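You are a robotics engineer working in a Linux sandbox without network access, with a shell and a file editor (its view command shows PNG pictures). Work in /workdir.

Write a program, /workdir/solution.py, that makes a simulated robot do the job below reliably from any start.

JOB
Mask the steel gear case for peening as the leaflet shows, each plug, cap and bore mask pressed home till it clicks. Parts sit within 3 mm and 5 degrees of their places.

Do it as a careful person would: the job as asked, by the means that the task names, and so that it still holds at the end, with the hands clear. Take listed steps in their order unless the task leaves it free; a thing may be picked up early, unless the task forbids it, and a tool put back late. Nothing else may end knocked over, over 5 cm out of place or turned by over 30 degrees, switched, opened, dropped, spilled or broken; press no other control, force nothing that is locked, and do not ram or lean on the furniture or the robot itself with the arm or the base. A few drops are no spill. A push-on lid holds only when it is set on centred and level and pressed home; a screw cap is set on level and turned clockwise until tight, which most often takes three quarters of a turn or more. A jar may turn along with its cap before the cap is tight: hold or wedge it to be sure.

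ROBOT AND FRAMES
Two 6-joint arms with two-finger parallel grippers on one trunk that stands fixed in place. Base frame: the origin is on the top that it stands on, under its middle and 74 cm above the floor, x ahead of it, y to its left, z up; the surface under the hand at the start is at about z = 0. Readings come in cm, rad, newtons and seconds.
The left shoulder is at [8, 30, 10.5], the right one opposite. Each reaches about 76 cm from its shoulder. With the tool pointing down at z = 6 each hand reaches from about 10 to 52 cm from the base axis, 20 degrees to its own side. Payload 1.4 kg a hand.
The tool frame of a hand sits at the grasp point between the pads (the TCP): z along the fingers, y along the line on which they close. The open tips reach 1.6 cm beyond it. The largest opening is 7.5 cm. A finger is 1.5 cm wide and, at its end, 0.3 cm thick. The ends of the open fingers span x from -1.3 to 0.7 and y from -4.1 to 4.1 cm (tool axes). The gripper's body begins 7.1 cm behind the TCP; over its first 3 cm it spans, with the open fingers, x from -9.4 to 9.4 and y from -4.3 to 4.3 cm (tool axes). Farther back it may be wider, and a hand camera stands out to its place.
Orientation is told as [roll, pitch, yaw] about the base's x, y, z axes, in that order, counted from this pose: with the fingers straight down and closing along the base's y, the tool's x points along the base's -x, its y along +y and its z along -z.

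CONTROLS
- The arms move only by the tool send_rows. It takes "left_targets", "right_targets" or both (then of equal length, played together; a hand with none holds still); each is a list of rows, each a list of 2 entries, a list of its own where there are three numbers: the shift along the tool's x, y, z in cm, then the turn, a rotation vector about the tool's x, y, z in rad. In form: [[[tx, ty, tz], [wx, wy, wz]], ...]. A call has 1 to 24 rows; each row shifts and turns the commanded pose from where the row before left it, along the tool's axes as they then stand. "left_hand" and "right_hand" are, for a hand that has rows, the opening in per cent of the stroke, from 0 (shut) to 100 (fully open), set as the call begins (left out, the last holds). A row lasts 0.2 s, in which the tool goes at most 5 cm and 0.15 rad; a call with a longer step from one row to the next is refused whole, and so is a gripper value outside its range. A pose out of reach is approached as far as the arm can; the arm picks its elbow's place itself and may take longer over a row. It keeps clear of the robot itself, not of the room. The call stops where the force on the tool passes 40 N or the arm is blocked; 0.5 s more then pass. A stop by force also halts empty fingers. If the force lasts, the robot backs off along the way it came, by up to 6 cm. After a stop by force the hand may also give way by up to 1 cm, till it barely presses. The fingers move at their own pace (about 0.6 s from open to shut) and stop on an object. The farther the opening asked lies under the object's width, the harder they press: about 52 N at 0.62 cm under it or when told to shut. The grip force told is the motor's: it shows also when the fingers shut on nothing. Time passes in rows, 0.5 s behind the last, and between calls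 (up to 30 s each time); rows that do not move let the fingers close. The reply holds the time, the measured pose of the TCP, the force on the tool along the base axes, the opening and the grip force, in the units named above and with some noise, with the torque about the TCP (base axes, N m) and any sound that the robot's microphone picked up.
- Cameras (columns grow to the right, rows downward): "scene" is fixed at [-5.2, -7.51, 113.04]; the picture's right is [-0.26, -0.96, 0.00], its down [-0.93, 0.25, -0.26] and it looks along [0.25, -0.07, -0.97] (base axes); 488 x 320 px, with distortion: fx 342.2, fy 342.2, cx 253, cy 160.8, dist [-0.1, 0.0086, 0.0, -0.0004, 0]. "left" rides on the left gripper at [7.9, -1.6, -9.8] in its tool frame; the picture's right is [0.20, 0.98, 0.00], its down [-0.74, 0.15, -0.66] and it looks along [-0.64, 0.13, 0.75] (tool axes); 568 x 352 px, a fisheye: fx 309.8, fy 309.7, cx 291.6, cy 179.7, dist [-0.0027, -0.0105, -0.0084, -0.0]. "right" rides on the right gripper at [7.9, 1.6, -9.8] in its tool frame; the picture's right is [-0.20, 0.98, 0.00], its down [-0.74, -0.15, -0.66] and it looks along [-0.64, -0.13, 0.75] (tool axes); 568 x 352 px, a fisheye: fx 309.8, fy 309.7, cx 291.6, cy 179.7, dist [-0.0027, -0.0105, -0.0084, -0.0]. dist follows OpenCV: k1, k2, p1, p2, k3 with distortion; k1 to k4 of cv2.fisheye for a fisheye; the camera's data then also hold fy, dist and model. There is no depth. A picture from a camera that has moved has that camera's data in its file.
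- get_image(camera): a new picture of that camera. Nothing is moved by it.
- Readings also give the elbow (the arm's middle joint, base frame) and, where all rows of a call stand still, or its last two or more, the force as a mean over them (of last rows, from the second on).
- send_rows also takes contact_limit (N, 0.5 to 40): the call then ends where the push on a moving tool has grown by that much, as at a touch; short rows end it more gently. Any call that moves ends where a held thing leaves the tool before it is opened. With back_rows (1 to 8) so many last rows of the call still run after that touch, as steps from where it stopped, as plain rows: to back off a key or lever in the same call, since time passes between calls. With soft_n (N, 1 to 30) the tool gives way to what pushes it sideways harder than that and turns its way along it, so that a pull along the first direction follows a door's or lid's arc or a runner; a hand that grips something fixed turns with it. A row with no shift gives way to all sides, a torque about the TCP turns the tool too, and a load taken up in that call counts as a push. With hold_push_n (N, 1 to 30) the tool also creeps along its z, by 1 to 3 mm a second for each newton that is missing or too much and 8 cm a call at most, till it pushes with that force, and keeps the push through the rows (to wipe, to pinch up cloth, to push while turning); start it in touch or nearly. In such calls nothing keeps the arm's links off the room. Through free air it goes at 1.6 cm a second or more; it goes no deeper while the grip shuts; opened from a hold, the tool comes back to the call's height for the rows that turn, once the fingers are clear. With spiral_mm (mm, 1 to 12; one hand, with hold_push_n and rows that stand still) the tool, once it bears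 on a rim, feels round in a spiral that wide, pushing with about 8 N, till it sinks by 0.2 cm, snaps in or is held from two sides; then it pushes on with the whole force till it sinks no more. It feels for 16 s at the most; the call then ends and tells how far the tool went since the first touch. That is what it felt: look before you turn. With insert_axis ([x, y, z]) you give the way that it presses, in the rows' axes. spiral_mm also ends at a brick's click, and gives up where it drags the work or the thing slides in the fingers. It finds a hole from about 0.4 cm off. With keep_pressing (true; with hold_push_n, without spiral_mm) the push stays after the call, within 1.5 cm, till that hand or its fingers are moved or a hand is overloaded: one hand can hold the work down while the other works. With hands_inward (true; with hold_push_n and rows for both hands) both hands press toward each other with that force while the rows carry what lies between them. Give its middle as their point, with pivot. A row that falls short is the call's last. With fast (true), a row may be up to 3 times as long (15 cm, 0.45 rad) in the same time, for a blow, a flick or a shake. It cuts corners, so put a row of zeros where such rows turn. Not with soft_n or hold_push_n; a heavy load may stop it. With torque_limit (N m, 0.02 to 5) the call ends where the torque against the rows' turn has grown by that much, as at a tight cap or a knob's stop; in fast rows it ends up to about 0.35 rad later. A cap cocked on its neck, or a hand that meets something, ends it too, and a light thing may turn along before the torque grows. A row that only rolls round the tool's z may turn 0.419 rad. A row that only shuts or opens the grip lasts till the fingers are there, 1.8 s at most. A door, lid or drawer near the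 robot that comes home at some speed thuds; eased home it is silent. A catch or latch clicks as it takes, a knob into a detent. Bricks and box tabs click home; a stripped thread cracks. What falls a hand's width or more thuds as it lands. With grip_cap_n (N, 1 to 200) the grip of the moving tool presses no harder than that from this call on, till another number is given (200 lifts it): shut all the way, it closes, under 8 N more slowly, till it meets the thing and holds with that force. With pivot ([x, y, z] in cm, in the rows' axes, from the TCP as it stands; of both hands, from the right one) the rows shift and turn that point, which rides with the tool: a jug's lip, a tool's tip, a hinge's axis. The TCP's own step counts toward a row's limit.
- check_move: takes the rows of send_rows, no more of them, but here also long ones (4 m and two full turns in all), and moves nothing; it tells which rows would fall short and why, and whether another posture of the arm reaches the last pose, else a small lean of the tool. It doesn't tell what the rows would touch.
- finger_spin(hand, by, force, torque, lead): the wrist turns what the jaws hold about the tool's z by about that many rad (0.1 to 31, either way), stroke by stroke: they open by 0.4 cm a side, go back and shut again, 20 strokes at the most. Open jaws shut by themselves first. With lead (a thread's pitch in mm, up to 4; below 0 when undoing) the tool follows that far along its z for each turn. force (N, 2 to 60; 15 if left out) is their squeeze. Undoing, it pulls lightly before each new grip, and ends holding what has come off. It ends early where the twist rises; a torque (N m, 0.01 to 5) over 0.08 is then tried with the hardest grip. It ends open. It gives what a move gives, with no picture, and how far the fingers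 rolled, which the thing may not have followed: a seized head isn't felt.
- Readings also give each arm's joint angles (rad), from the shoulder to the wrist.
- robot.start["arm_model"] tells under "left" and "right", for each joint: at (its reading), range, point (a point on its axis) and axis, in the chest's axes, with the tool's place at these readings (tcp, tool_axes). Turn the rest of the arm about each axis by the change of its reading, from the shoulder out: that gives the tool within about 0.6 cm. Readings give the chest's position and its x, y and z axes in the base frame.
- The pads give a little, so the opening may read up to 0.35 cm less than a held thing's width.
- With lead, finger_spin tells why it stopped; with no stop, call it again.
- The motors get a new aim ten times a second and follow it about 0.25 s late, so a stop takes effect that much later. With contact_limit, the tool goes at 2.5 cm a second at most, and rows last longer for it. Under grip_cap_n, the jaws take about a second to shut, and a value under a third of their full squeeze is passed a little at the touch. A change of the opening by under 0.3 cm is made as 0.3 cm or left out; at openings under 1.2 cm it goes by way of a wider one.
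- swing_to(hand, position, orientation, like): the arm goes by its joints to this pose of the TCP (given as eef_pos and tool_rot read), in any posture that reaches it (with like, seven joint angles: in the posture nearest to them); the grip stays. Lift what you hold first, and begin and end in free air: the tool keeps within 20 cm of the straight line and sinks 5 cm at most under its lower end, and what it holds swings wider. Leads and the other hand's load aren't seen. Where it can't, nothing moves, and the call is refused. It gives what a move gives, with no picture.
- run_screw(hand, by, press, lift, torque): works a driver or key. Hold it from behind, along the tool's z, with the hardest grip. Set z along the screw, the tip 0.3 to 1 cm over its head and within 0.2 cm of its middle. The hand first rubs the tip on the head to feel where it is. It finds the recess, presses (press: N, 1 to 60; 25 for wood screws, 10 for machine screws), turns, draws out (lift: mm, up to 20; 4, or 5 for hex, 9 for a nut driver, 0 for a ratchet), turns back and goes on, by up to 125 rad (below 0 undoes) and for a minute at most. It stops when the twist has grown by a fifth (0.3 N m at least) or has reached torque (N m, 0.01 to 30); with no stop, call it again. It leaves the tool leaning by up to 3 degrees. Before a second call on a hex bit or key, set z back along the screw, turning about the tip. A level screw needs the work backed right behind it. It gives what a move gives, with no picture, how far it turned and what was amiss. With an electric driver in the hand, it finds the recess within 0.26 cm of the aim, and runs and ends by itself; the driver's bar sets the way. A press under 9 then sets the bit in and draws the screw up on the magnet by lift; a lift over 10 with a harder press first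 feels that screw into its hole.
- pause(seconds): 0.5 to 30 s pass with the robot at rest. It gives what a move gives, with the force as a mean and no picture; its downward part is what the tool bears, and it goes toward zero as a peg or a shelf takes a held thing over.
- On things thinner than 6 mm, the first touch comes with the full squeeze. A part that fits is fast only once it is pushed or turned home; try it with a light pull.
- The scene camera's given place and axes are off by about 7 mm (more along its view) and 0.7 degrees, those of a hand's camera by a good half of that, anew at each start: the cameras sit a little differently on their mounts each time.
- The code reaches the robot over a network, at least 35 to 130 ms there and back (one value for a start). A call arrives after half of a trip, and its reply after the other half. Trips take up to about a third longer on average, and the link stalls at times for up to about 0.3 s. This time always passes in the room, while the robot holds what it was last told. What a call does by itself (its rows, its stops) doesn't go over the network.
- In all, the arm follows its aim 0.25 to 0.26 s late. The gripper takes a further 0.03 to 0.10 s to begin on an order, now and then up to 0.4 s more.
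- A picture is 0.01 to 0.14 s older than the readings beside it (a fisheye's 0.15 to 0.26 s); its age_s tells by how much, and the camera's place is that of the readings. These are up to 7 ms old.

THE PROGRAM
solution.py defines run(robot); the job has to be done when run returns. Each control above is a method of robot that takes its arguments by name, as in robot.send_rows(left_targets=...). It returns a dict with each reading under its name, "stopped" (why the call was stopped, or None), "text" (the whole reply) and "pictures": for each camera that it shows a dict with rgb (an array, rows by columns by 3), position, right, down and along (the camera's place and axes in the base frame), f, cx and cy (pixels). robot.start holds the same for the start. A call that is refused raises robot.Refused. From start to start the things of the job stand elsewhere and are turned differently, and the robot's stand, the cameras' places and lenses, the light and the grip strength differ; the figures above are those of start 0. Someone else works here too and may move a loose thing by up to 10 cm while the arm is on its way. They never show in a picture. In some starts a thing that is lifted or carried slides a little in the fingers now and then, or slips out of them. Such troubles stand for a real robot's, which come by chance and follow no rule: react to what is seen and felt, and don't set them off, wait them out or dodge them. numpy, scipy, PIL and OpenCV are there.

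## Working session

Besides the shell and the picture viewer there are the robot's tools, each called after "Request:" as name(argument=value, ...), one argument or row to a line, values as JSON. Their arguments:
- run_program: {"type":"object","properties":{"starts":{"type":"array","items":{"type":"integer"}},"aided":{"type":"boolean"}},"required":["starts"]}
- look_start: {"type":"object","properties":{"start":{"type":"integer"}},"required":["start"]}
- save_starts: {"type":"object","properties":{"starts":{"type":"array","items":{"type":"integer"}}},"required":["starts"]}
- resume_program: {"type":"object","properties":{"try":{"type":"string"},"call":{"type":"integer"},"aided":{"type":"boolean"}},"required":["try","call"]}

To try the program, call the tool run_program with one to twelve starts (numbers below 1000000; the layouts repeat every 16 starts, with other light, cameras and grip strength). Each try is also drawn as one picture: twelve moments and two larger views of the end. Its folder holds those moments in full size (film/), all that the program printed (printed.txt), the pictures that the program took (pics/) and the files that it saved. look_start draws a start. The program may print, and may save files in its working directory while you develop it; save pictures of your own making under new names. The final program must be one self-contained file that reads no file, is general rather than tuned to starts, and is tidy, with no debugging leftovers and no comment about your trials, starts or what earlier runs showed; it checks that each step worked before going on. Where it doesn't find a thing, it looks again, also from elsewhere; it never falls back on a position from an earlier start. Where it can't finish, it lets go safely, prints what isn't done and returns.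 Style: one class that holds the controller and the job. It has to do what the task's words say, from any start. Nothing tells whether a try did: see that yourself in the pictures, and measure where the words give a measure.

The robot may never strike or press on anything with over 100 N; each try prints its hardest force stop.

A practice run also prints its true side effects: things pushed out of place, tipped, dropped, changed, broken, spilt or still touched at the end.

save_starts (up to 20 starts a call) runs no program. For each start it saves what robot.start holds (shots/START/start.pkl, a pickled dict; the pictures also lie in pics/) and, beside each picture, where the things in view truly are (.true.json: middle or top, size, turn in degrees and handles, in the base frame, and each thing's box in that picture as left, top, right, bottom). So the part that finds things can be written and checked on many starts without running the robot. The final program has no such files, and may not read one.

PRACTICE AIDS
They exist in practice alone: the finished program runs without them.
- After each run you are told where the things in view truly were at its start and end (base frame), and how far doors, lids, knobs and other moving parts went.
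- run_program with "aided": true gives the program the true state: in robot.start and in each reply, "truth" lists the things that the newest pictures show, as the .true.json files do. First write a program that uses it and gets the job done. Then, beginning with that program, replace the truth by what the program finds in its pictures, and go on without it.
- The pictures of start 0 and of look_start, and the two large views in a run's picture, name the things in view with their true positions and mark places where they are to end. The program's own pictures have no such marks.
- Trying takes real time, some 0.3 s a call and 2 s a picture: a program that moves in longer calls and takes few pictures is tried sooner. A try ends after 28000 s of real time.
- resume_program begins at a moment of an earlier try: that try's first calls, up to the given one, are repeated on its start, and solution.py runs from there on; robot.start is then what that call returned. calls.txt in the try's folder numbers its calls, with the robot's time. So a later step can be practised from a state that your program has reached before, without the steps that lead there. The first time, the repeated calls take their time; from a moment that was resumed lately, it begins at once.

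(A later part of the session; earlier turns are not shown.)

```bash
cd /workdir && wc -l src/*.py && ls runs | tail -20
```

```text
  158 src/a_geom.py
  102 src/b_things.py
  362 src/c_vision.py
  118 src/d_plan.py
  917 src/e_job.py
 1657 total
005_start3
005_start4
005_start5
006_start13
006_start4
007_start0
008_start0
008_start4
009_start0
009_start10
010_start0
010_start10
011_start0
011_start10
011_start3
011_start4
012_start0
012_start10
012_start3
012_start4
```

```bash
cd /workdir && cat src/a_geom.py src/b_things.py
```

```text
"""Masks the steel gear case for peening, in the order of the leaflet.

Lengths are in cm, angles in rad. A pose is a 4 x 4 matrix. A part's own frame has its
origin in the middle of the end that goes in first, and its z axis toward its head.
"""
from itertools import product
from types import SimpleNamespace

import cv2
import numpy as np
from scipy.ndimage import map_coordinates
from scipy.optimize import least_squares
from scipy.spatial import cKDTree
from scipy.spatial.transform import Rotation

# ---------------------------------------------------------------- the robot

SIDE = {"left": 1, "right": -1}
OTHER = {"left": "right", "right": "left"}
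DOWN = np.diag([-1.0, 1.0, -1.0])
UP = np.array([0.0, 0.0, 1.0])
STROKE = 7.5
JOINT_LOW = np.array([-2.4, -1.53, 0.5, -1.53, -1.53, -2.05])
JOINT_HIGH = np.array([2.4, 2.05, 3.0, 1.53, 1.53, 2.05])
JOINT_FRICTION = np.array([4.0, 9.0, 6.0, 3.5, 4.5, 4.0]) / 1000
# The fingers in the tool's frame: z of the tips, x of the straight edge and of the middle of the tips.
TIP, EDGE, MIDDLE = 1.5, 0.68, 0.12
# Along a finger: z, the x of its slanting edge, its thickness.
FINGER = np.array([[-7.1, -9.4, 2.0], [-5.2, -9.4, 2.0], [-4.3, -7.1, 2.0], [-3.0, -5.0, 1.5],
                   [-1.2, -2.9, 0.76], [0.0, -1.8, 0.55], [TIP, -0.42, 0.27]])
# The outline of a finger as its hand's camera sees it: x, way out from the pad, z.
FINGER_OUTLINE = np.array([[-3.93, 0.173, -2.311], [-1.797, 0.019, 0.0], [-0.406, 0.003, 1.5], [0.632, 0.007, 1.492],
                           [0.683, 0.268, 1.518], [0.678, 0.755, -1.217], [0.68, 2.003, -4.209]])


def turn(vector):
    return Rotation.from_rotvec(vector).as_matrix()


def unit(vector):
    vector = np.asarray(vector, float)
    return vector / (np.linalg.norm(vector, axis=-1, keepdims=True) + 1e-12)


def pose(position=(0, 0, 0), axes=np.eye(3)):
    position, axes = np.asarray(position, float), np.asarray(axes, float)
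    result = np.zeros(np.broadcast_shapes(position.shape[:-1], axes.shape[:-2]) + (4, 4))
    result[..., :3, :3], result[..., :3, 3], result[..., 3, 3] = axes, position, 1
    return result


def axes_from(z, x):
    """Right-handed axes with this z and with x as near as can be to the one given."""
    z = unit(z)
    y = unit(np.cross(z, x))
    return np.stack(np.broadcast_arrays(np.cross(y, z), y, z), -1)


def nudge(step):
    return pose(step[..., :3], turn(step[..., 3:]))


def step_between(start, end):
    """The shift and turn, in the axes of start, that lead from start to end."""
    change = np.linalg.inv(start) @ end
    return np.concatenate([change[..., :3, 3], Rotation.from_matrix(change[..., :3, :3]).as_rotvec()], -1)


def shifted(start, shift):
    return pose(shift) @ start


def adjoint(frame):
    """Takes a small shift and turn from the axes of this frame to those that it is given in."""
    axes = frame[:3, :3]
    return np.block([[axes, np.cross(frame[:3, 3], axes.T).T], [np.zeros((3, 3)), axes]])


def carry(frame, points):
    return np.asarray(points, float) @ np.swapaxes(frame[..., :3, :3], -1, -2) + frame[..., None, :3, 3]


def arm_shape(side, joints):
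    """The tool's pose, and the places of shoulder, elbow and wrist, at these joint angles."""
    swing, shoulder, elbow, pitch, sway, roll = np.moveaxis(joints, -1, 0)
    zero = np.zeros_like(swing)
    out = np.stack([np.cos(swing), np.sin(swing), zero], -1)
    across = np.stack([-np.sin(swing), np.cos(swing), zero], -1)

    def link(angle):
        return out * np.sin(angle)[..., None] + UP * np.cos(angle)[..., None]

    total = shoulder + elbow + pitch
    at_shoulder = np.array([6.0, 30.0 * side, 10.49]) + 2 * out
    at_elbow = at_shoulder + 26.4 * link(shoulder)
    at_wrist = at_elbow + 25.224 * link(shoulder + elbow - 0.2402)
    z = link(total) * np.cos(sway)[..., None] + across * np.sin(sway)[..., None]
    plain = link(total + np.pi / 2)
    x = plain * np.cos(roll)[..., None] + np.cross(z, plain) * np.sin(roll)[..., None]
    tcp = at_wrist + 7.4 * link(total) + 16.63 * z + 4.4 * x
    return pose(tcp, np.stack([x, np.cross(z, x), z], -1)), at_shoulder, at_elbow, at_wrist


def joints_for(side, tool):
    """The joint angles for a tool pose; out of reach, the elbow's angle comes out below zero."""
    x, z = tool[..., :3, 0], tool[..., :3, 2]
    hub = tool[..., :3, 3] - 16.63 * z - 4.4 * x - [6.0, 30.0 * side, 10.49]
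    swing = np.arctan2(hub[..., 1], hub[..., 0])
    cos, sin = np.cos(swing), np.sin(swing)
    lean = np.arctan2(z[..., 0] * cos + z[..., 1] * sin, -z[..., 2])
    out = np.hypot(hub[..., 0], hub[..., 1]) - 2 - 7.4 * np.sin(lean)
    high = hub[..., 2] + 7.4 * np.cos(lean)
    fold = (out ** 2 + high ** 2 - 26.4 ** 2 - 25.224 ** 2) / (2 * 26.4 * 25.224)
    bend = np.arccos(np.clip(fold, -1, 1))
    shoulder = np.arctan2(out, high) - np.arctan2(25.224 * np.sin(bend), 26.4 + 25.224 * np.cos(bend))
    elbow = np.where(fold > 1, 1 - fold, bend + 0.2402)
    sway = np.arcsin(np.clip(z[..., 1] * cos - z[..., 0] * sin, -1, 1))
    plain = -np.stack([np.cos(lean) * cos, np.cos(lean) * sin, np.sin(lean)], -1)
    roll = np.arctan2((np.cross(plain, x) * z).sum(-1), (plain * x).sum(-1))
    return np.stack([swing, shoulder, elbow, np.pi - lean - shoulder - elbow, sway, roll], -1)


def joint_error(side, joints, errors):
    """By how much the joints truly stand beyond their readings: offsets, and sag under the hand's weight."""
    tool, shoulder, elbow, wrist = arm_shape(side, joints)
    weight = tool[..., :3, 3] - 8 * tool[..., :3, 2] - 4 * tool[..., :3, 0]
    out = np.stack([np.cos(joints[..., 0]), np.sin(joints[..., 0]), 0 * joints[..., 0]], -1)
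    levers = [((weight - joint) * out).sum(-1) for joint in (shoulder, elbow, wrist)]
    levers.append(-8.6 * np.sin(joints[..., 4]))
    result = errors[..., :6] + 0 * joints
    result[..., 1:5] += errors[..., 6:10] * np.stack(levers, -1) / 30
    return result


def finger_points(gap):
    """Points over the two fingers in the tool's frame, one array for each finger."""
    points = []
    for z in (TIP, 0.8, 0.0, -1.2, -2.2, -3.2, -4.3, -5.2):
        back, thickness = (np.interp(z, FINGER[:, 0], FINGER[:, k]) for k in (1, 2))
        for x in np.linspace(back, EDGE, 3 + int((EDGE - back) / 2.5)):
            points += [[x, gap / 2, z], [x, gap / 2 + np.interp(x, [back, EDGE], [min(thickness, 0.9), thickness]), z]]
    return np.array(points), np.array(points) * [1, -1, 1]


def hand_points(gap):
    """Points over the fingers, and with some margin round the gripper's body, camera and wrist."""
    body = list(product((-10, -6, -2, 2, 6, 10.3), (-4.9, 0, 4.9), (-6.6, -11)))
    wrist = list(product((-9, 0), (-4.5, 4.5), (-15, -20))) + list(product((10.5,), (-4, 4), (-14,)))
    return np.vstack(finger_points(gap) + (body, wrist))


def in_fingers(points, gap, margin):
    """Whether points, given in the tool's frame, lie in a finger or within the margin of one."""
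    x, out, z = points[..., 0], np.abs(points[..., 1]) - gap / 2, points[..., 2]
    return ((z < TIP + margin) & (x < EDGE + margin) & (x > np.interp(z, FINGER[:, 0], FINGER[:, 1]) - margin)
            & (out > -margin) & (out < np.interp(z, FINGER[:, 0], FINGER[:, 2]) + margin))


# ---------------------------------------------------------------- the case and the parts

BOSS_TOP = 3.0
PLATE = (8.4, 13.6, 1.5)
# By the kind of part that goes there: radius of the boss, radius and height of its hole or pin.
BOSSES = {"green": (3.89, 2.94, 3.0), "orange": (3.09, 2.14, 3.0), "red": (1.04, 0.34, 3.0),
          "yellow": (1.34, 0.64, 3.0), "blue": (1.1, 0.3, 5.0), "white": (1.0, 0.4, 4.1)}
HALF_OF_SEATS = [("blue", 6.4, 11.0), ("red", 6.4, 6.6), ("red", 6.4, 2.2), ("yellow", 6.4, -2.2),
                 ("red", 6.4, -6.6), ("blue", 6.4, -11.0), ("white", 2.1, -11.6), ("yellow", 2.1, 11.6)]
SEATS = [("green", 0.0, 4.5), ("orange", 0.0, -5.4)] + [
    (kind, sign * x, sign * y) for kind, x, y in HALF_OF_SEATS for sign in (1, -1)]
ORDER = ("green", "orange", "red", "yellow", "blue", "white")
NAMES = {"green": "large bore mask", "orange": "small bore mask", "red": "red plug", "yellow": "yellow plug",
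         "blue": "blue cap", "white": "white cap"}


def stopper(tip, shank, flange, handle, length):
    return [[(0, tip), (0.32, shank), (1.0, shank)], [(1.0, flange), (1.19, flange)],
            [(1.19, handle), (length - 0.1, handle), (length, handle - 0.1)]]


def part_type(shape, lying, give, take):
    """A kind of part, as a stack of round pieces, each given by (height, radius) along its profile.

    lying: the angle of its axis to the vertical when it lies on its side. give: how much of it the hand covers
    that passes it on. take: how much of its head the hand covers that fits it.
    """
    profile = np.vstack(shape)
    return SimpleNamespace(shape=shape, profile=profile, length=profile[-1, 0], radius=profile[:, 1].max(),
                           head=shape[-1][0][1], foot=shape[0][1][1], is_cap=len(shape) == 1,
                           lying=lying and np.radians(lying), give=give, take=take)


PARTS = {
    "green": part_type(stopper(2.8, 2.9, 3.5, 1.0, 3.4), None, None, 1.6),
    "orange": part_type(stopper(2.0, 2.1, 2.7, 1.0, 3.4), None, None, 1.6),
    "red": part_type(stopper(0.23, 0.32, 0.8, 0.6, 2.8), 97, 0.8, 1.3),
    "yellow": part_type(stopper(0.52, 0.6, 1.1, 0.745, 2.8), 103, 0.8, 1.3),
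    "blue": part_type([[(0, 0.69), (2.46, 0.69), (2.6, 0.55)]], 90, 0.95, 1.15),
    "white": part_type([[(0, 0.8), (1.65, 0.8), (1.8, 0.65)]], 90, 0.65, 0.75),
}


def along(place, height):
    """The point at this height on a part's axis."""
    return place[..., :3, 3] + place[..., :3, 2] * height


def middle(place, kind):
    return along(place, PARTS[kind].length / 2)


def underside(place, kind):
    """The z of a part's lowest point."""
    rise = place[..., 2, 2, None]
    heights, radii = PARTS[kind].profile.T
    return place[..., 2, 3] + (heights * rise - radii * np.sqrt(np.maximum(1 - rise ** 2, 0))).min(-1)


def part_points(kind):
    return np.vstack([ring(8) * radius + UP * height for height, radius in PARTS[kind].profile])


def seat_place(case, index):
    """The pose of a part that is home in this seat."""
    kind, x, y = SEATS[index]
    return case @ pose([x, y, BOSS_TOP if PARTS[kind].is_cap else BOSS_TOP - 1.0])


def ring(count):
    angle = np.arange(count) * 2 * np.pi / count
    return np.stack([np.cos(angle), np.sin(angle), 0 * angle], -1)


def case_edges(filled=()):
    """Points on the sharp edges of the case, with the way each edge runs, less those that parts cover."""
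    points, ways = [], []
    for index, (kind, x, y) in enumerate(SEATS):
        outer, inner, top = BOSSES[kind]
        for radius, height in [(outer, BOSS_TOP)] + ([] if index in filled else [(inner, top)]):
            circle = ring(int(10 + 12 * radius))
            points.append(circle * radius + [x, y, height])
            ways.append(np.cross(UP, circle))
    for sign, axis in product((1, -1), (0, 1)):
        run = np.arange(2.4 - PLATE[1 - axis], PLATE[1 - axis] - 2.3, 0.7)
        way = np.eye(3)[1 - axis]
        points.append(run[:, None] * way + np.eye(3)[axis] * sign * PLATE[axis] + UP * PLATE[2])
        ways.append(np.tile(way, (len(run), 1)))
    return np.vstack(points), np.vstack(ways)


def finger_edges(gap):
    """Points on the outline of both fingers in the tool's frame, running clockwise as the camera sees them."""
    points, ways = [], []
    for start, end, count in zip(FINGER_OUTLINE, FINGER_OUTLINE[1:], (12, 10, 6, 2, 12, 12)):
        share = (np.arange(count) + 0.5) / count * 0.84 + 0.08
        points.append(start + share[:, None] * (end - start) + [0, gap / 2, 0])
        ways.append(np.tile(unit(end - start), (count, 1)))
    points, ways = np.vstack(points), np.vstack(ways)
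    return np.vstack([points, points * [1, -1, 1]]), np.vstack([ways, ways * [-1, 1, -1]])
```

```bash
cd /workdir && cat src/c_vision.py src/d_plan.py
```

```text
# ---------------------------------------------------------------- pictures

def make_view(picture):
    axes = Rotation.from_matrix(np.array([picture[name] for name in ("right", "down", "along")], float).T)
    return SimpleNamespace(rgb=np.asarray(picture["rgb"]), told=pose(picture["position"], axes.as_matrix()),
                           focal=np.array([picture["f"], picture.get("fy", picture["f"])], float),
                           centre=np.array([picture["cx"], picture["cy"]], float),
                           dist=np.array(picture.get("dist", np.zeros(5)), float),
                           fisheye=picture.get("model") == "fisheye")


def lens_gain(view, square):
    k = view.dist
    if view.fisheye:
        return 1 + square * (k[0] + square * (k[1] + square * (k[2] + square * k[3])))
    return 1 + square * (k[0] + square * (k[1] + square * k[4]))


def pixels(view, points):
    """Where points, given in the camera's frame, show in its picture."""
    off = np.hypot(points[..., 0], points[..., 1]) + 1e-9
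    if view.fisheye:
        spread = np.minimum(np.arctan2(off, points[..., 2]), 1.25)
    else:
        spread = np.minimum(off / np.maximum(points[..., 2], 1e-3), 1.5)
    return points[..., :2] * (spread * lens_gain(view, spread ** 2) / off)[..., None] * view.focal + view.centre


def project(view, points):
    return pixels(view, (np.asarray(points, float) - view.pose[:3, 3]) @ view.pose[:3, :3])


def rays(view, spots):
    """The directions, in the base frame, in which these pixels look."""
    flat = (np.asarray(spots, float) - view.centre) / view.focal
    seen = np.linalg.norm(flat, axis=-1, keepdims=True) + 1e-9
    spread = seen
    for _ in range(8):
        spread = np.minimum(seen / lens_gain(view, spread ** 2), 1.3)
    angle = spread if view.fisheye else np.arctan(spread)
    return np.concatenate([flat / seen * np.sin(angle), np.cos(angle)], -1) @ view.pose[:3, :3].T


def on_level(view, spots, height):
    """Where the rays of these pixels meet a level plane."""
    way = rays(view, spots)
    return view.pose[:3, 3] + way * ((height - view.pose[2, 3]) / np.minimum(way[..., 2], -1e-3))[..., None]


def inside(view, spots, border=0):
    size = np.array(view.rgb.shape[1::-1])
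    return ((spots >= border) & (spots <= size - 1 - border)).all(-1)


def sample(image, spots):
    if image.ndim == 3:
        return np.stack([sample(image[..., channel], spots) for channel in range(image.shape[2])], -1)
    return map_coordinates(image, [spots[..., 1], spots[..., 0]], output=np.float32, order=1, mode="nearest")


def fill_hull(mask, spots, value=1):
    hull = cv2.convexHull(np.round(np.clip(spots, -2000, 2000) * 8).astype(np.int32))
    cv2.fillConvexPoly(mask, hull, value, shift=3)


def grown(mask, by):
    return cv2.dilate(mask.astype(np.uint8), cv2.getStructuringElement(cv2.MORPH_ELLIPSE, (2 * by + 1,) * 2))


def slopes(view, blur):
    grey = cv2.GaussianBlur(np.sqrt(view.rgb.mean(2, dtype=np.float32) + 5), (0, 0), blur)
    return np.dstack([cv2.Sobel(grey, cv2.CV_32F, 1, 0), cv2.Sobel(grey, cv2.CV_32F, 0, 1)]) / 8


def edge_pixels(view, seen, points, ways):
    """Pixels and unit normals of a thing's edge points, for its pose in the camera's frame."""
    spots = pixels(view, carry(seen, points))
    along = unit(pixels(view, carry(seen, points + 0.01 * ways)) - spots)
    return spots, np.stack([along[:, 1], -along[:, 0]], -1)


def edge_match(slope, spots, normals, cap):
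    """How much better the picture's edges run along the expected ones than across them, for each point."""
    column = np.clip(np.round(spots[..., 0]).astype(int), 0, slope.shape[1] - 1)
    row = np.clip(np.round(spots[..., 1]).astype(int), 0, slope.shape[0] - 1)
    right, down = slope[row, column, 0], slope[row, column, 1]
    return (np.minimum(np.abs(right * normals[:, 0] + down * normals[:, 1]), cap)
            - np.minimum(np.abs(right * normals[:, 1] - down * normals[:, 0]), cap))


def fit_edges(view, seen, edges, strength, reaches, stiffness, expected=None):
    """Moves a thing's pose in the camera's frame till its edges lie on those of the picture.

    edges(pose) gives its edge points and their ways, strength(spots, normals, reach) how much of an edge
    shows at pixels along each normal (1 is a clear one). Stiffness holds the pose near the expected one.
    """
    expected = seen if expected is None else expected
    nudges = nudge(np.eye(6) * 1e-4)
    for reach in reaches:
        points, ways = edges(seen)
        spots, normals = edge_pixels(view, seen, points, ways)
        keep = inside(view, spots, 4)
        points, spots, normals = points[keep], spots[keep], normals[keep]
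        if len(points) < 8:
            return None
        offsets = np.arange(-reach, reach + 0.01, 0.5)
        shown = strength(spots[:, None] + normals[:, None] * offsets[:, None], normals[:, None], reach)
        best = (shown * (1 - 0.3 * (offsets / reach) ** 2)).argmax(1)
        middle, rows = np.clip(best, 1, len(offsets) - 2), np.arange(len(best))
        before, peak, after = (shown[rows, middle + k] for k in (-1, 0, 1))
        off = offsets[middle] + np.clip(0.25 * (before - after) / np.minimum(before - 2 * peak + after, -1e-6),
                                        -0.5, 0.5)
        trust = np.where((best == middle) & (peak > 0.2), np.minimum(peak, 1), 0)
        goal = spots + normals * off[:, None]
        for _ in range(4):
            spots = pixels(view, carry(seen, points))
            miss = ((goal - spots) * normals).sum(1)
            rates = ((pixels(view, carry(seen @ nudges, points)) - spots) * normals).sum(-1).T / 1e-4
            weight = trust / (1 + (miss / (0.25 * reach)) ** 2) / (0.4 * reach) ** 2
            firmness, pull = rates.T @ (rates * weight[:, None]), rates.T @ (miss * weight)
            step = np.linalg.solve(firmness + stiffness, pull + stiffness @ step_between(seen, expected))
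            seen = seen @ nudge(step)
    hits = (trust > 0) & (np.abs(miss) < 0.9)
    return SimpleNamespace(seen=seen, firmness=firmness, pull=pull - firmness @ step, hits=int(hits.sum()),
                           share=hits.sum() / max(1, (shown.max(1) >= 0).sum()))


def outline(view, seen, shape):
    """The points of a round part that make its silhouette, running clockwise in the picture."""
    circle, hulls = ring(36), []
    for piece in shape:
        corners = np.vstack([circle * radius + UP * height for height, radius in piece])
        spots = pixels(view, carry(seen, corners))
        order = cv2.convexHull(spots.astype(np.float32), returnPoints=False).ravel()
        hulls.append((corners[order], spots[order]))
    points, ways = [], []
    for corners, spots in hulls:
        corners, spots = np.vstack([corners, corners[:1]]), np.vstack([spots, spots[:1]])
        run = np.r_[0, np.cumsum(np.linalg.norm(np.diff(spots, axis=0), axis=1))]
        marks = np.linspace(0, run[-1], int(np.clip(run[-1] / 2, 8, 110)), endpoint=False)
        piece = np.clip(np.searchsorted(run, marks, side="right") - 1, 0, len(run) - 2)
        way = corners[piece + 1] - corners[piece]
        here = corners[piece] + way * ((marks - run[piece]) / (np.diff(run)[piece] + 1e-9))[:, None]
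        at, free = pixels(view, carry(seen, here)), np.ones(len(here), bool)
        for others, hull in hulls:
            if len(others) != len(corners) - 1 or not np.array_equal(others, corners[:-1]):
                side = unit(np.roll(hull, -1, 0) - hull)
                free &= (((at[:, None] - hull) * side[:, ::-1] * [1, -1]).sum(-1)).max(1) > 1.0
        points.append(here[free])
        ways.append(unit(way[free]))
    return np.vstack(points), np.vstack(ways)


def silhouette(view, place, shape, mask, corner=(0, 0), upper=np.inf):
    """Draws a part into a mask, or only so many cm of it from its top down."""
    for piece in shape:
        corners = carry(place, np.vstack([ring(16) * radius + UP * height for height, radius in piece]))
        fill_hull(mask, project(view, corners[corners[:, 2] > corners[:, 2].max() - upper]) - corner)
    return mask


def ramp(values, zero, one):
    return np.clip((values - zero) / (one - zero), 0, 1)


def near_mean(image, weights):
    """For each pixel, the weighted mean of the nearest pixels that have any weight."""
    total, weight = (sum(share * cv2.GaussianBlur(values[::4, ::4].astype(np.float32), (0, 0), blur)
                         for share, blur in ((1, 3), (0.02, 14))) for values in (image * weights, weights))
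    return cv2.resize((total + 1.2e-4) / (weight + 2e-4), image.shape[::-1])


def add_colours(view):
    """Says for each pixel how much it looks like each kind of part, with the bench's wood as the measure."""
    rgb = cv2.GaussianBlur(view.rgb.astype(np.float32), (0, 0), 0.6) + 1
    hue, depth, light = np.moveaxis(cv2.cvtColor(rgb[::4, ::4] / 256, cv2.COLOR_RGB2HSV), -1, 0)
    wooden = (hue > 22) & (hue < 42) & (depth > 0.3) & (depth < 0.68) & (light > 0.3) & (light < 0.98)
    view.tones = np.log(rgb + 12)
    if wooden.sum() > 2000:
        wood = np.median(rgb[::4, ::4][wooden] / rgb[::4, ::4, 1][wooden][:, None], 0)
        rgb *= (np.array([1.26, 1.0, 0.71]) / wood).astype(np.float32)
    hue, depth, light = np.moveaxis(cv2.cvtColor(rgb / 256, cv2.COLOR_RGB2HSV), -1, 0)
    hue = (hue + 60) % 360 - 60
    lit = ramp(light, 0.06, 0.13)
    view.wood = (hue > 21) & (hue < 50) & (depth > 0.26) & (depth < 0.72) & (light > 0.2)
    wood_light, wood_depth = (near_mean(image, view.wood * ramp(light, 0.3, 0.6)) for image in (light, depth))
    white = ramp(light / wood_light, 0.7, 0.9) * ramp(depth / wood_depth, 0.7, 0.5)
    view.light = light
    view.like = {
        "red": ramp(hue, 19, 14) * ramp(hue, -40, -20) * ramp(depth, 0.45, 0.62) * lit,
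        "orange": ramp(hue, 12, 17) * ramp(hue, 32, 28) * ramp(depth, 0.62, 0.76) * lit,
        "yellow": ramp(hue, 33, 38) * ramp(hue, 70, 60) * ramp(depth, 0.52, 0.7) * lit,
        "green": ramp(hue, 75, 100) * ramp(hue, 180, 160) * ramp(depth, 0.2, 0.38) * lit,
        "blue": ramp(hue, 190, 205) * ramp(hue, 260, 240) * ramp(depth, 0.25, 0.45) * ramp(light, 0.05, 0.12),
        "white": cv2.morphologyEx(white, cv2.MORPH_OPEN, np.ones((3, 3))),
    }
    view.coloured = sum(view.like[kind] for kind in ORDER if kind != "white") > 0.5


def hidden_by_fingers(view, points):
    """Whether a finger stands between the camera and these points."""
    trail = points[:, None] + unit(view.pose[:3, 3] - points)[:, None] * np.arange(0.1, 9, 0.14)[:, None]
    hidden = np.zeros(len(points), bool)
    for tool, gap in view.hands:
        if np.linalg.norm(points.mean(0) - tool[:3, 3]) < 12:
            hidden |= in_fingers(carry(np.linalg.inv(tool), trail), gap, 0.05).any(1)
    return hidden


def part_strength(view, kind):
    """Edge strength for a part: a change of colour, with the part's own colour on the inner side only."""
    def strength(spots, normals, reach):
        change = np.linalg.norm(sample(view.tones, spots + 0.5 * normals) - sample(view.tones, spots - 0.5 * normals),
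                                axis=-1)
        if kind == "white":
            return change / 0.1
        inner, outer = (sample(view.like[kind], spots + by * normals) for by in (-2, 2.5))
        return change / 0.12 * ramp(inner, 0.1, 0.4) * ramp(outer, 0.95, 0.6)

    return strength


def track_part(view, kind, place, spread, span):
    """Fits a part whose pose is roughly known. Spread: the doubt in cm across and along the view and in rad."""
    part, strength = PARTS[kind], part_strength(view, kind)
    from_base = np.linalg.inv(view.pose)

    def edges(seen):
        points, ways = outline(view, seen, part.shape)
        shown = ~hidden_by_fingers(view, carry(view.pose @ seen, points))
        return points[shown], ways[shown]

    seen = expected = from_base @ place
    sight = unit(middle(seen, kind))
    points, ways = edges(seen)
    if len(points) < 8 or not inside(view, pixels(view, middle(seen, kind)), 5):
        return None
    if span:
        spots, normals = edge_pixels(view, seen, points[::2], ways[::2])
        shifts = np.array(list(product(np.linspace(-span, span, 2 * int(span / 1.4) + 1), repeat=2)))
        score = np.minimum(strength(spots + shifts[:, None], normals, 2), 1.5).mean(1)
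        shift = shifts[(score * (1 - 0.2 * (shifts ** 2).sum(1) / span ** 2)).argmax()]
        way = rays(view, pixels(view, middle(seen, kind)) + shift) @ view.pose[:3, :3]
        seen = shifted(seen, (way - sight) * np.linalg.norm(middle(seen, kind)))
    to_middle = adjoint(pose(-UP * part.length / 2))
    sight = sight @ seen[:3, :3]
    stiffness = np.diag([spread[0] ** -2] * 3 + [spread[2] ** -2] * 2 + [1e4])
    stiffness[:3, :3] += np.outer(sight, sight) * (spread[1] ** -2 - spread[0] ** -2)
    fit = fit_edges(view, seen, edges, strength, (4, 3, 2, 2), to_middle.T @ stiffness @ to_middle, expected)
    if fit:
        fit.place = view.pose @ fit.seen
    return fit


def blobs(view, kind):
    """The patches of a kind's colour that are large enough for it: each one's place on the bench, and its pixels."""
    part = PARTS[kind]
    count, labels, boxes, centres = cv2.connectedComponentsWithStats(
        ((view.like[kind] > 0.5) & ~view.blocked).astype(np.uint8))
    spots = on_level(view, centres, 1.6 if kind == "white" else min(part.radius, 1.2))
    sizes = boxes[:, 4] * ((spots - view.pose[:3, 3]) ** 2).sum(1) / view.focal.prod()
    usual = np.pi * part.radius ** 2 if part.lying is None else part.length * 2 * part.head * 0.85
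    return [SimpleNamespace(spot=spots[k], centre=centres[k], mask=labels == k, size=sizes[k] / usual)
            for k in range(1, count) if boxes[k, 4] >= 5 and 0.25 < sizes[k] / usual < 3]


def resting_guesses(view, kind, blob, floors):
    """Poses in which a part may rest where the patch shows, the best match first."""
    part = PARTS[kind]
    tilts = [0] if part.lying is None else [part.lying, 0.85, np.pi - 0.85, np.pi] + [0] * part.is_cap
    reach = int(2.5 * np.sqrt(blob.mask.sum())) + 8
    corner = np.maximum(np.round(blob.centre).astype(int) - reach, 0)
    window = np.s_[corner[1]:corner[1] + 2 * reach, corner[0]:corner[0] + 2 * reach]
    shown, free = blob.mask[window], ~view.blocked[window]
    lit, guesses = 0.6 if kind == "white" else np.inf, []
    for floor, tilt in product(floors, tilts):
        best = []
        for heading in np.radians(np.arange(0, 360 if 0 < tilt < np.pi else 1, 12)):
            place = pose(axes=turn(UP * heading) @ turn([0, tilt, 0]))
            height = floor - underside(place, kind) + middle(place, kind)[2]
            place, centre = shifted(place, -middle(place, kind)), blob.centre
            for _ in range(3):
                moved = shifted(place, on_level(view, centre, height))
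                drawn = (silhouette(view, moved, part.shape, np.zeros(shown.shape, np.uint8), corner, lit) > 0) & free
                if drawn.any():
                    centre = centre + blob.centre - corner - np.argwhere(drawn).mean(0)[::-1]
            best.append(((drawn & shown).sum() / (drawn | shown).sum(), moved))
        usual = tilt == part.lying or (tilt == 0 and kind != "blue")
        guesses += [SimpleNamespace(match=match, place=place, odd=(not usual) + 0.5 * (floor > 0))
                    for match, place in sorted(best, key=lambda guess: -guess[0])[:1]]
    return sorted(guesses, key=lambda guess: 0.04 * guess.odd - guess.match)


def flipped(place, kind):
    return place @ pose(UP * PARTS[kind].length, DOWN)


def cap_mouth(view, kind, place):
    """Which end of a cap faces the camera (0 or 1), how squarely, and how dark its middle is against its rim."""
    part = PARTS[kind]
    facing = unit(view.pose[:3, 3] - middle(place, kind)) @ place[:3, 2]
    end = int(facing > 0)
    centre, rim = (sample(view.light, project(view, carry(place, ring(12) * radius + UP * end * part.length)))
                   for radius in (0.18, part.head - 0.17))
    return end, abs(facing), np.median(centre) / (np.percentile(rim, 65) + 1e-3)


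def case_strength(view, covered):
    by_blur = {}

    def strength(spots, normals, reach):
        if reach not in by_blur:
            by_blur[reach] = slopes(view, 0.4 + 0.16 * reach)
        across = np.abs((sample(by_blur[reach], spots) * normals).sum(-1)) / 0.6
        return np.where(sample(covered, spots[:, spots.shape[1] // 2])[:, None] > 0.5, -1, across)

    return strength


def search_case(view, seen, filled, covered):
    """The case's pose in a hand camera's frame, when the camera's own pose is off by centimetres."""
    points, ways = (array[::2] for array in case_edges(filled))
    slope = slopes(view, 2.0) * (1 - covered[..., None])
    shifts = np.array(list(product(range(-48, 49, 3), repeat=2)))
    best = (-np.inf,)
    for rise, yaw in product((-1.6, -0.8, 0, 0.8, 1.6), (-0.05, 0, 0.05)):
        tried = seen @ pose(UP * rise, turn(UP * yaw))
        spots, normals = edge_pixels(view, tried, points, ways)
        keep = inside(view, spots)
        score = edge_match(slope, spots[keep] + shifts[:, None], normals[keep], 0.3).sum(1)
        if keep.any() and score.max() > best[0]:
            best = (score.max(), tried, spots[keep], shifts[score.argmax()])
    if len(best) == 1:
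        return seen
    _, tried, spots, shift = best
    before, after = (rays(view, at) @ view.pose[:3, :3] for at in (spots, spots + shift))
    return pose(axes=Rotation.align_vectors(after, before)[0].as_matrix()) @ tried


def find_case_from_above(view, filled):
    """The best place for the case in the scene picture, and how much it stands out from any other place."""
    cell, half = 0.3, 56
    xs, ys = np.arange(-5, 72, cell), np.arange(-80, 62, cell)
    spots = project(view, np.stack(np.meshgrid(xs, ys, [BOSS_TOP], indexing="ij"), -1)[:, :, 0])
    above = SimpleNamespace(rgb=sample(view.rgb.astype(np.float32), spots))
    slope = slopes(above, 0.9) * inside(view, spots)[..., None]
    steep = np.linalg.norm(slope, axis=-1) + 1e-6
    doubled = (slope[..., 1] + 1j * slope[..., 0]) ** 2 / steep ** 2 * np.minimum(steep, 0.5)
    points, ways = case_edges(filled)
    yaws, scores = np.radians(np.arange(0, 360, 2.5)), []
    for yaw in yaws:
        row, column = (np.round(points @ turn(UP * yaw).T / cell).astype(int)[:, :2] + half).T
        pattern = np.zeros((2 * half + 1,) * 2, complex)
        pattern[row, column] = -((ways[:, 0] + 1j * ways[:, 1]) * np.exp(1j * yaw)) ** 2 / len(points)
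        scores.append(sum(cv2.filter2D(side(doubled).astype(np.float32), -1, side(pattern).astype(np.float32),
                                       borderType=cv2.BORDER_CONSTANT) for side in (np.real, np.imag)))
    scores = np.array(scores)
    yaw, row, column = np.unravel_index(scores.argmax(), scores.shape)
    elsewhere = np.hypot(xs[:, None] - xs[row], ys - ys[column]) > 6
    return pose([xs[row], ys[column], 0], turn(UP * yaws[yaw])), scores.max() / scores.max(0)[elsewhere].max()


# ---------------------------------------------------------------- ways to hold a part

# A part's head is held at this angle to the fingers: the push then runs through the wrist, and the foot shows.
SLANT = 0.22
CELL = 0.25
GRID = np.stack(np.meshgrid(np.arange(-8, 74, CELL), np.arange(-92, 70, CELL), [0.0], indexing="ij"), -1)[:, :, 0]
HEADINGS = turn(np.radians(np.arange(0, 360, 10))[:, None] * UP)


def cells(points):
    index = np.round((points[..., :2] - GRID[0, 0, :2]) / CELL).astype(int)
    return np.clip(index[..., 0], 0, GRID.shape[0] - 1), np.clip(index[..., 1], 0, GRID.shape[1] - 1)


def raise_disc(heights, centre, radius, top):
    (first_x, last_x), (first_y, last_y) = cells(np.array([centre - radius, centre + radius]))
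    window = np.s_[first_x:last_x + 1, first_y:last_y + 1]
    within = np.linalg.norm(GRID[window][..., :2] - centre[:2], axis=-1) <= radius
    heights[window] = np.maximum(heights[window], top * within)


def backed(tools, by):
    return tools @ pose(-UP * by)


def head_hold(kind, take):
    """A part's pose in the tool's frame when its head is held and its foot points ahead."""
    return pose([MIDDLE, 0, TIP], turn([0, SLANT, 0])) @ pose(UP * (PARTS[kind].length - take), DOWN)


def way_in(kind):
    """How far a part goes into or onto its seat."""
    return BOSSES[kind][2] - BOSS_TOP if PARTS[kind].is_cap else 1.0


def centred(grip, kind):
    """A part's pose in the tool's frame once the pads have squared it between them, if they hold it by its sides."""
    if abs(grip[1, 2]) > 0.5:
        return grip
    axes = axes_from(grip[:3, 2] * [1, 0, 1], grip[:3, 0])
    return pose(middle(grip, kind) * [1, 0, 1] - axes[:, 2] * PARTS[kind].length / 2, axes)


def resting_like(place, kind):
    """The pose, on the bench at the origin, in which to set down a part that is now held in this one."""
    axis, part = place[:3, 2], PARTS[kind]
    if part.lying is None or (part.is_cap and axis[2] > 0.9):
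        tilt = 0
    elif abs(axis[2]) > 0.6:
        tilt = 0.7 if axis[2] > 0 else np.pi - 0.85
    else:
        tilt = part.lying
    wanted = unit(axis * [1, 1, 0] + [1e-6, 0, 0]) * np.sin(tilt) + UP * np.cos(tilt)
    across = np.cross(axis, wanted)
    result = pose(axes=turn(unit(across) * np.arctan2(np.linalg.norm(across), axis @ wanted)) @ place[:3, :3])
    return shifted(result, -middle(result, kind) * [1, 1, 0] - UP * underside(result, kind))


def grips(kind, place):
    """Ways to take a part that rests in this pose, each with the tool's pose, the opening, its use and its cost.

    The use is "fit" where the part can go straight to its seat, "pass" where the other hand can take
    its head, and "move" where it can only be put down elsewhere.
    """
    part, axis, found = PARTS[kind], place[:3, 2], []
    floor = underside(place, kind) + 0.12

    def add(use, axes, anchor, tool_x, depth, width, cost):
        for spare in (0.9, 0.45):
            tools = pose(anchor - axes @ [tool_x, 0, TIP - depth], axes)
            tips = list(product((FINGER[-1, 1], EDGE), np.array([-1, 1]) * ((width + spare) / 2 + 0.27), [TIP]))
            back = np.maximum(floor - carry(tools, tips)[..., 2].min(-1), 0) / -axes[:, 2, 2]
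            keep = depth - back > 0.28
            found.append(SimpleNamespace(tools=backed(tools, back[:, None])[keep], gap=width + spare, use=use,
                                         cost=(cost + 0.15 * (spare < 0.9))[keep]))

    if abs(axis[2]) > 0.9:
        top = along(place, part.length * (axis[2] > 0))
        width = 2 * part.head + 0.4 if axis[2] > 0 else 2 * part.radius
        down = -UP if abs(axis[2]) > 0.985 else -axis * np.sign(axis[2])
        for slant in SLANT + np.array([0, -0.15, 0.15, -0.3, 0.35, -0.55, -0.8]):
            use = "fit" if axis[2] > 0 and abs(slant - SLANT) < 0.32 else "move"
            add(use, axes_from(down, HEADINGS[:, 0]) @ turn([0, -slant, 0]), top + 0.6 * down, 0.0,
                part.take - 0.6 + 0.4 * part.is_cap, width, np.full(len(HEADINGS), abs(slant - SLANT)))
        return found
    level = unit(axis * [1, 1, 0])
    leans, cants = np.array(list(product(np.arange(-0.75, 0.76, 0.125), (0, -0.1, 0.1, -0.2, 0.2)))).T
    leaning = turn(cants[:, None] * [1, 0, 0]) @ turn(leans[:, None] * [0, 1, 0])
    cost = 0.2 * np.abs(leans) + 0.6 * np.abs(cants)
    axes = axes_from(-UP, level) @ leaning
    ahead = np.arcsin(axes[:, :, 2] @ axis)
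    clear = (ahead > -0.12) & (ahead < 0.8)
    add("pass", axes[clear], along(place, part.give), EDGE, 0.75, 2 * part.radius, cost[clear])
    for sign in (1, -1):
        add("move", axes_from(-UP, sign * level) @ leaning, along(place, part.length / 2 if part.is_cap else 2.2),
            0.0, 0.75, 2 * part.radius, cost)
        add("move", axes_from(-UP, sign * np.cross(UP, level)) @ leaning, middle(place, kind),
            0.0, 0.75, part.length + 0.3, cost + 0.25)
    return found


def taker_poses(place, giver, kind, take):
    """The two poses in which a hand holds a part's head with its fingers across those of the giver."""
    across = giver[..., :3, 1]
    crossed = np.stack([axes_from(place[..., :3, 2], sign * across) for sign in (1, -1)])
    return pose(place[..., :3, 3], crossed) @ np.linalg.inv(head_hold(kind, take))


def blocked_by_hand(view, tool, gap):
    """The pixels of a hand camera's picture that its own gripper fills."""
    mask = np.zeros(view.rgb.shape[:2], np.uint8)
    for finger in finger_points(gap):
        for piece in (finger[:, 2] > -1.3, finger[:, 2] < -1.1):
            fill_hull(mask, project(view, carry(tool, finger[piece])))
    fill_hull(mask, project(view, carry(tool, list(product((-9.4, 1.5), (-5.5, 0, 5.5), (-5.2, -7.1))))))
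    return mask
```

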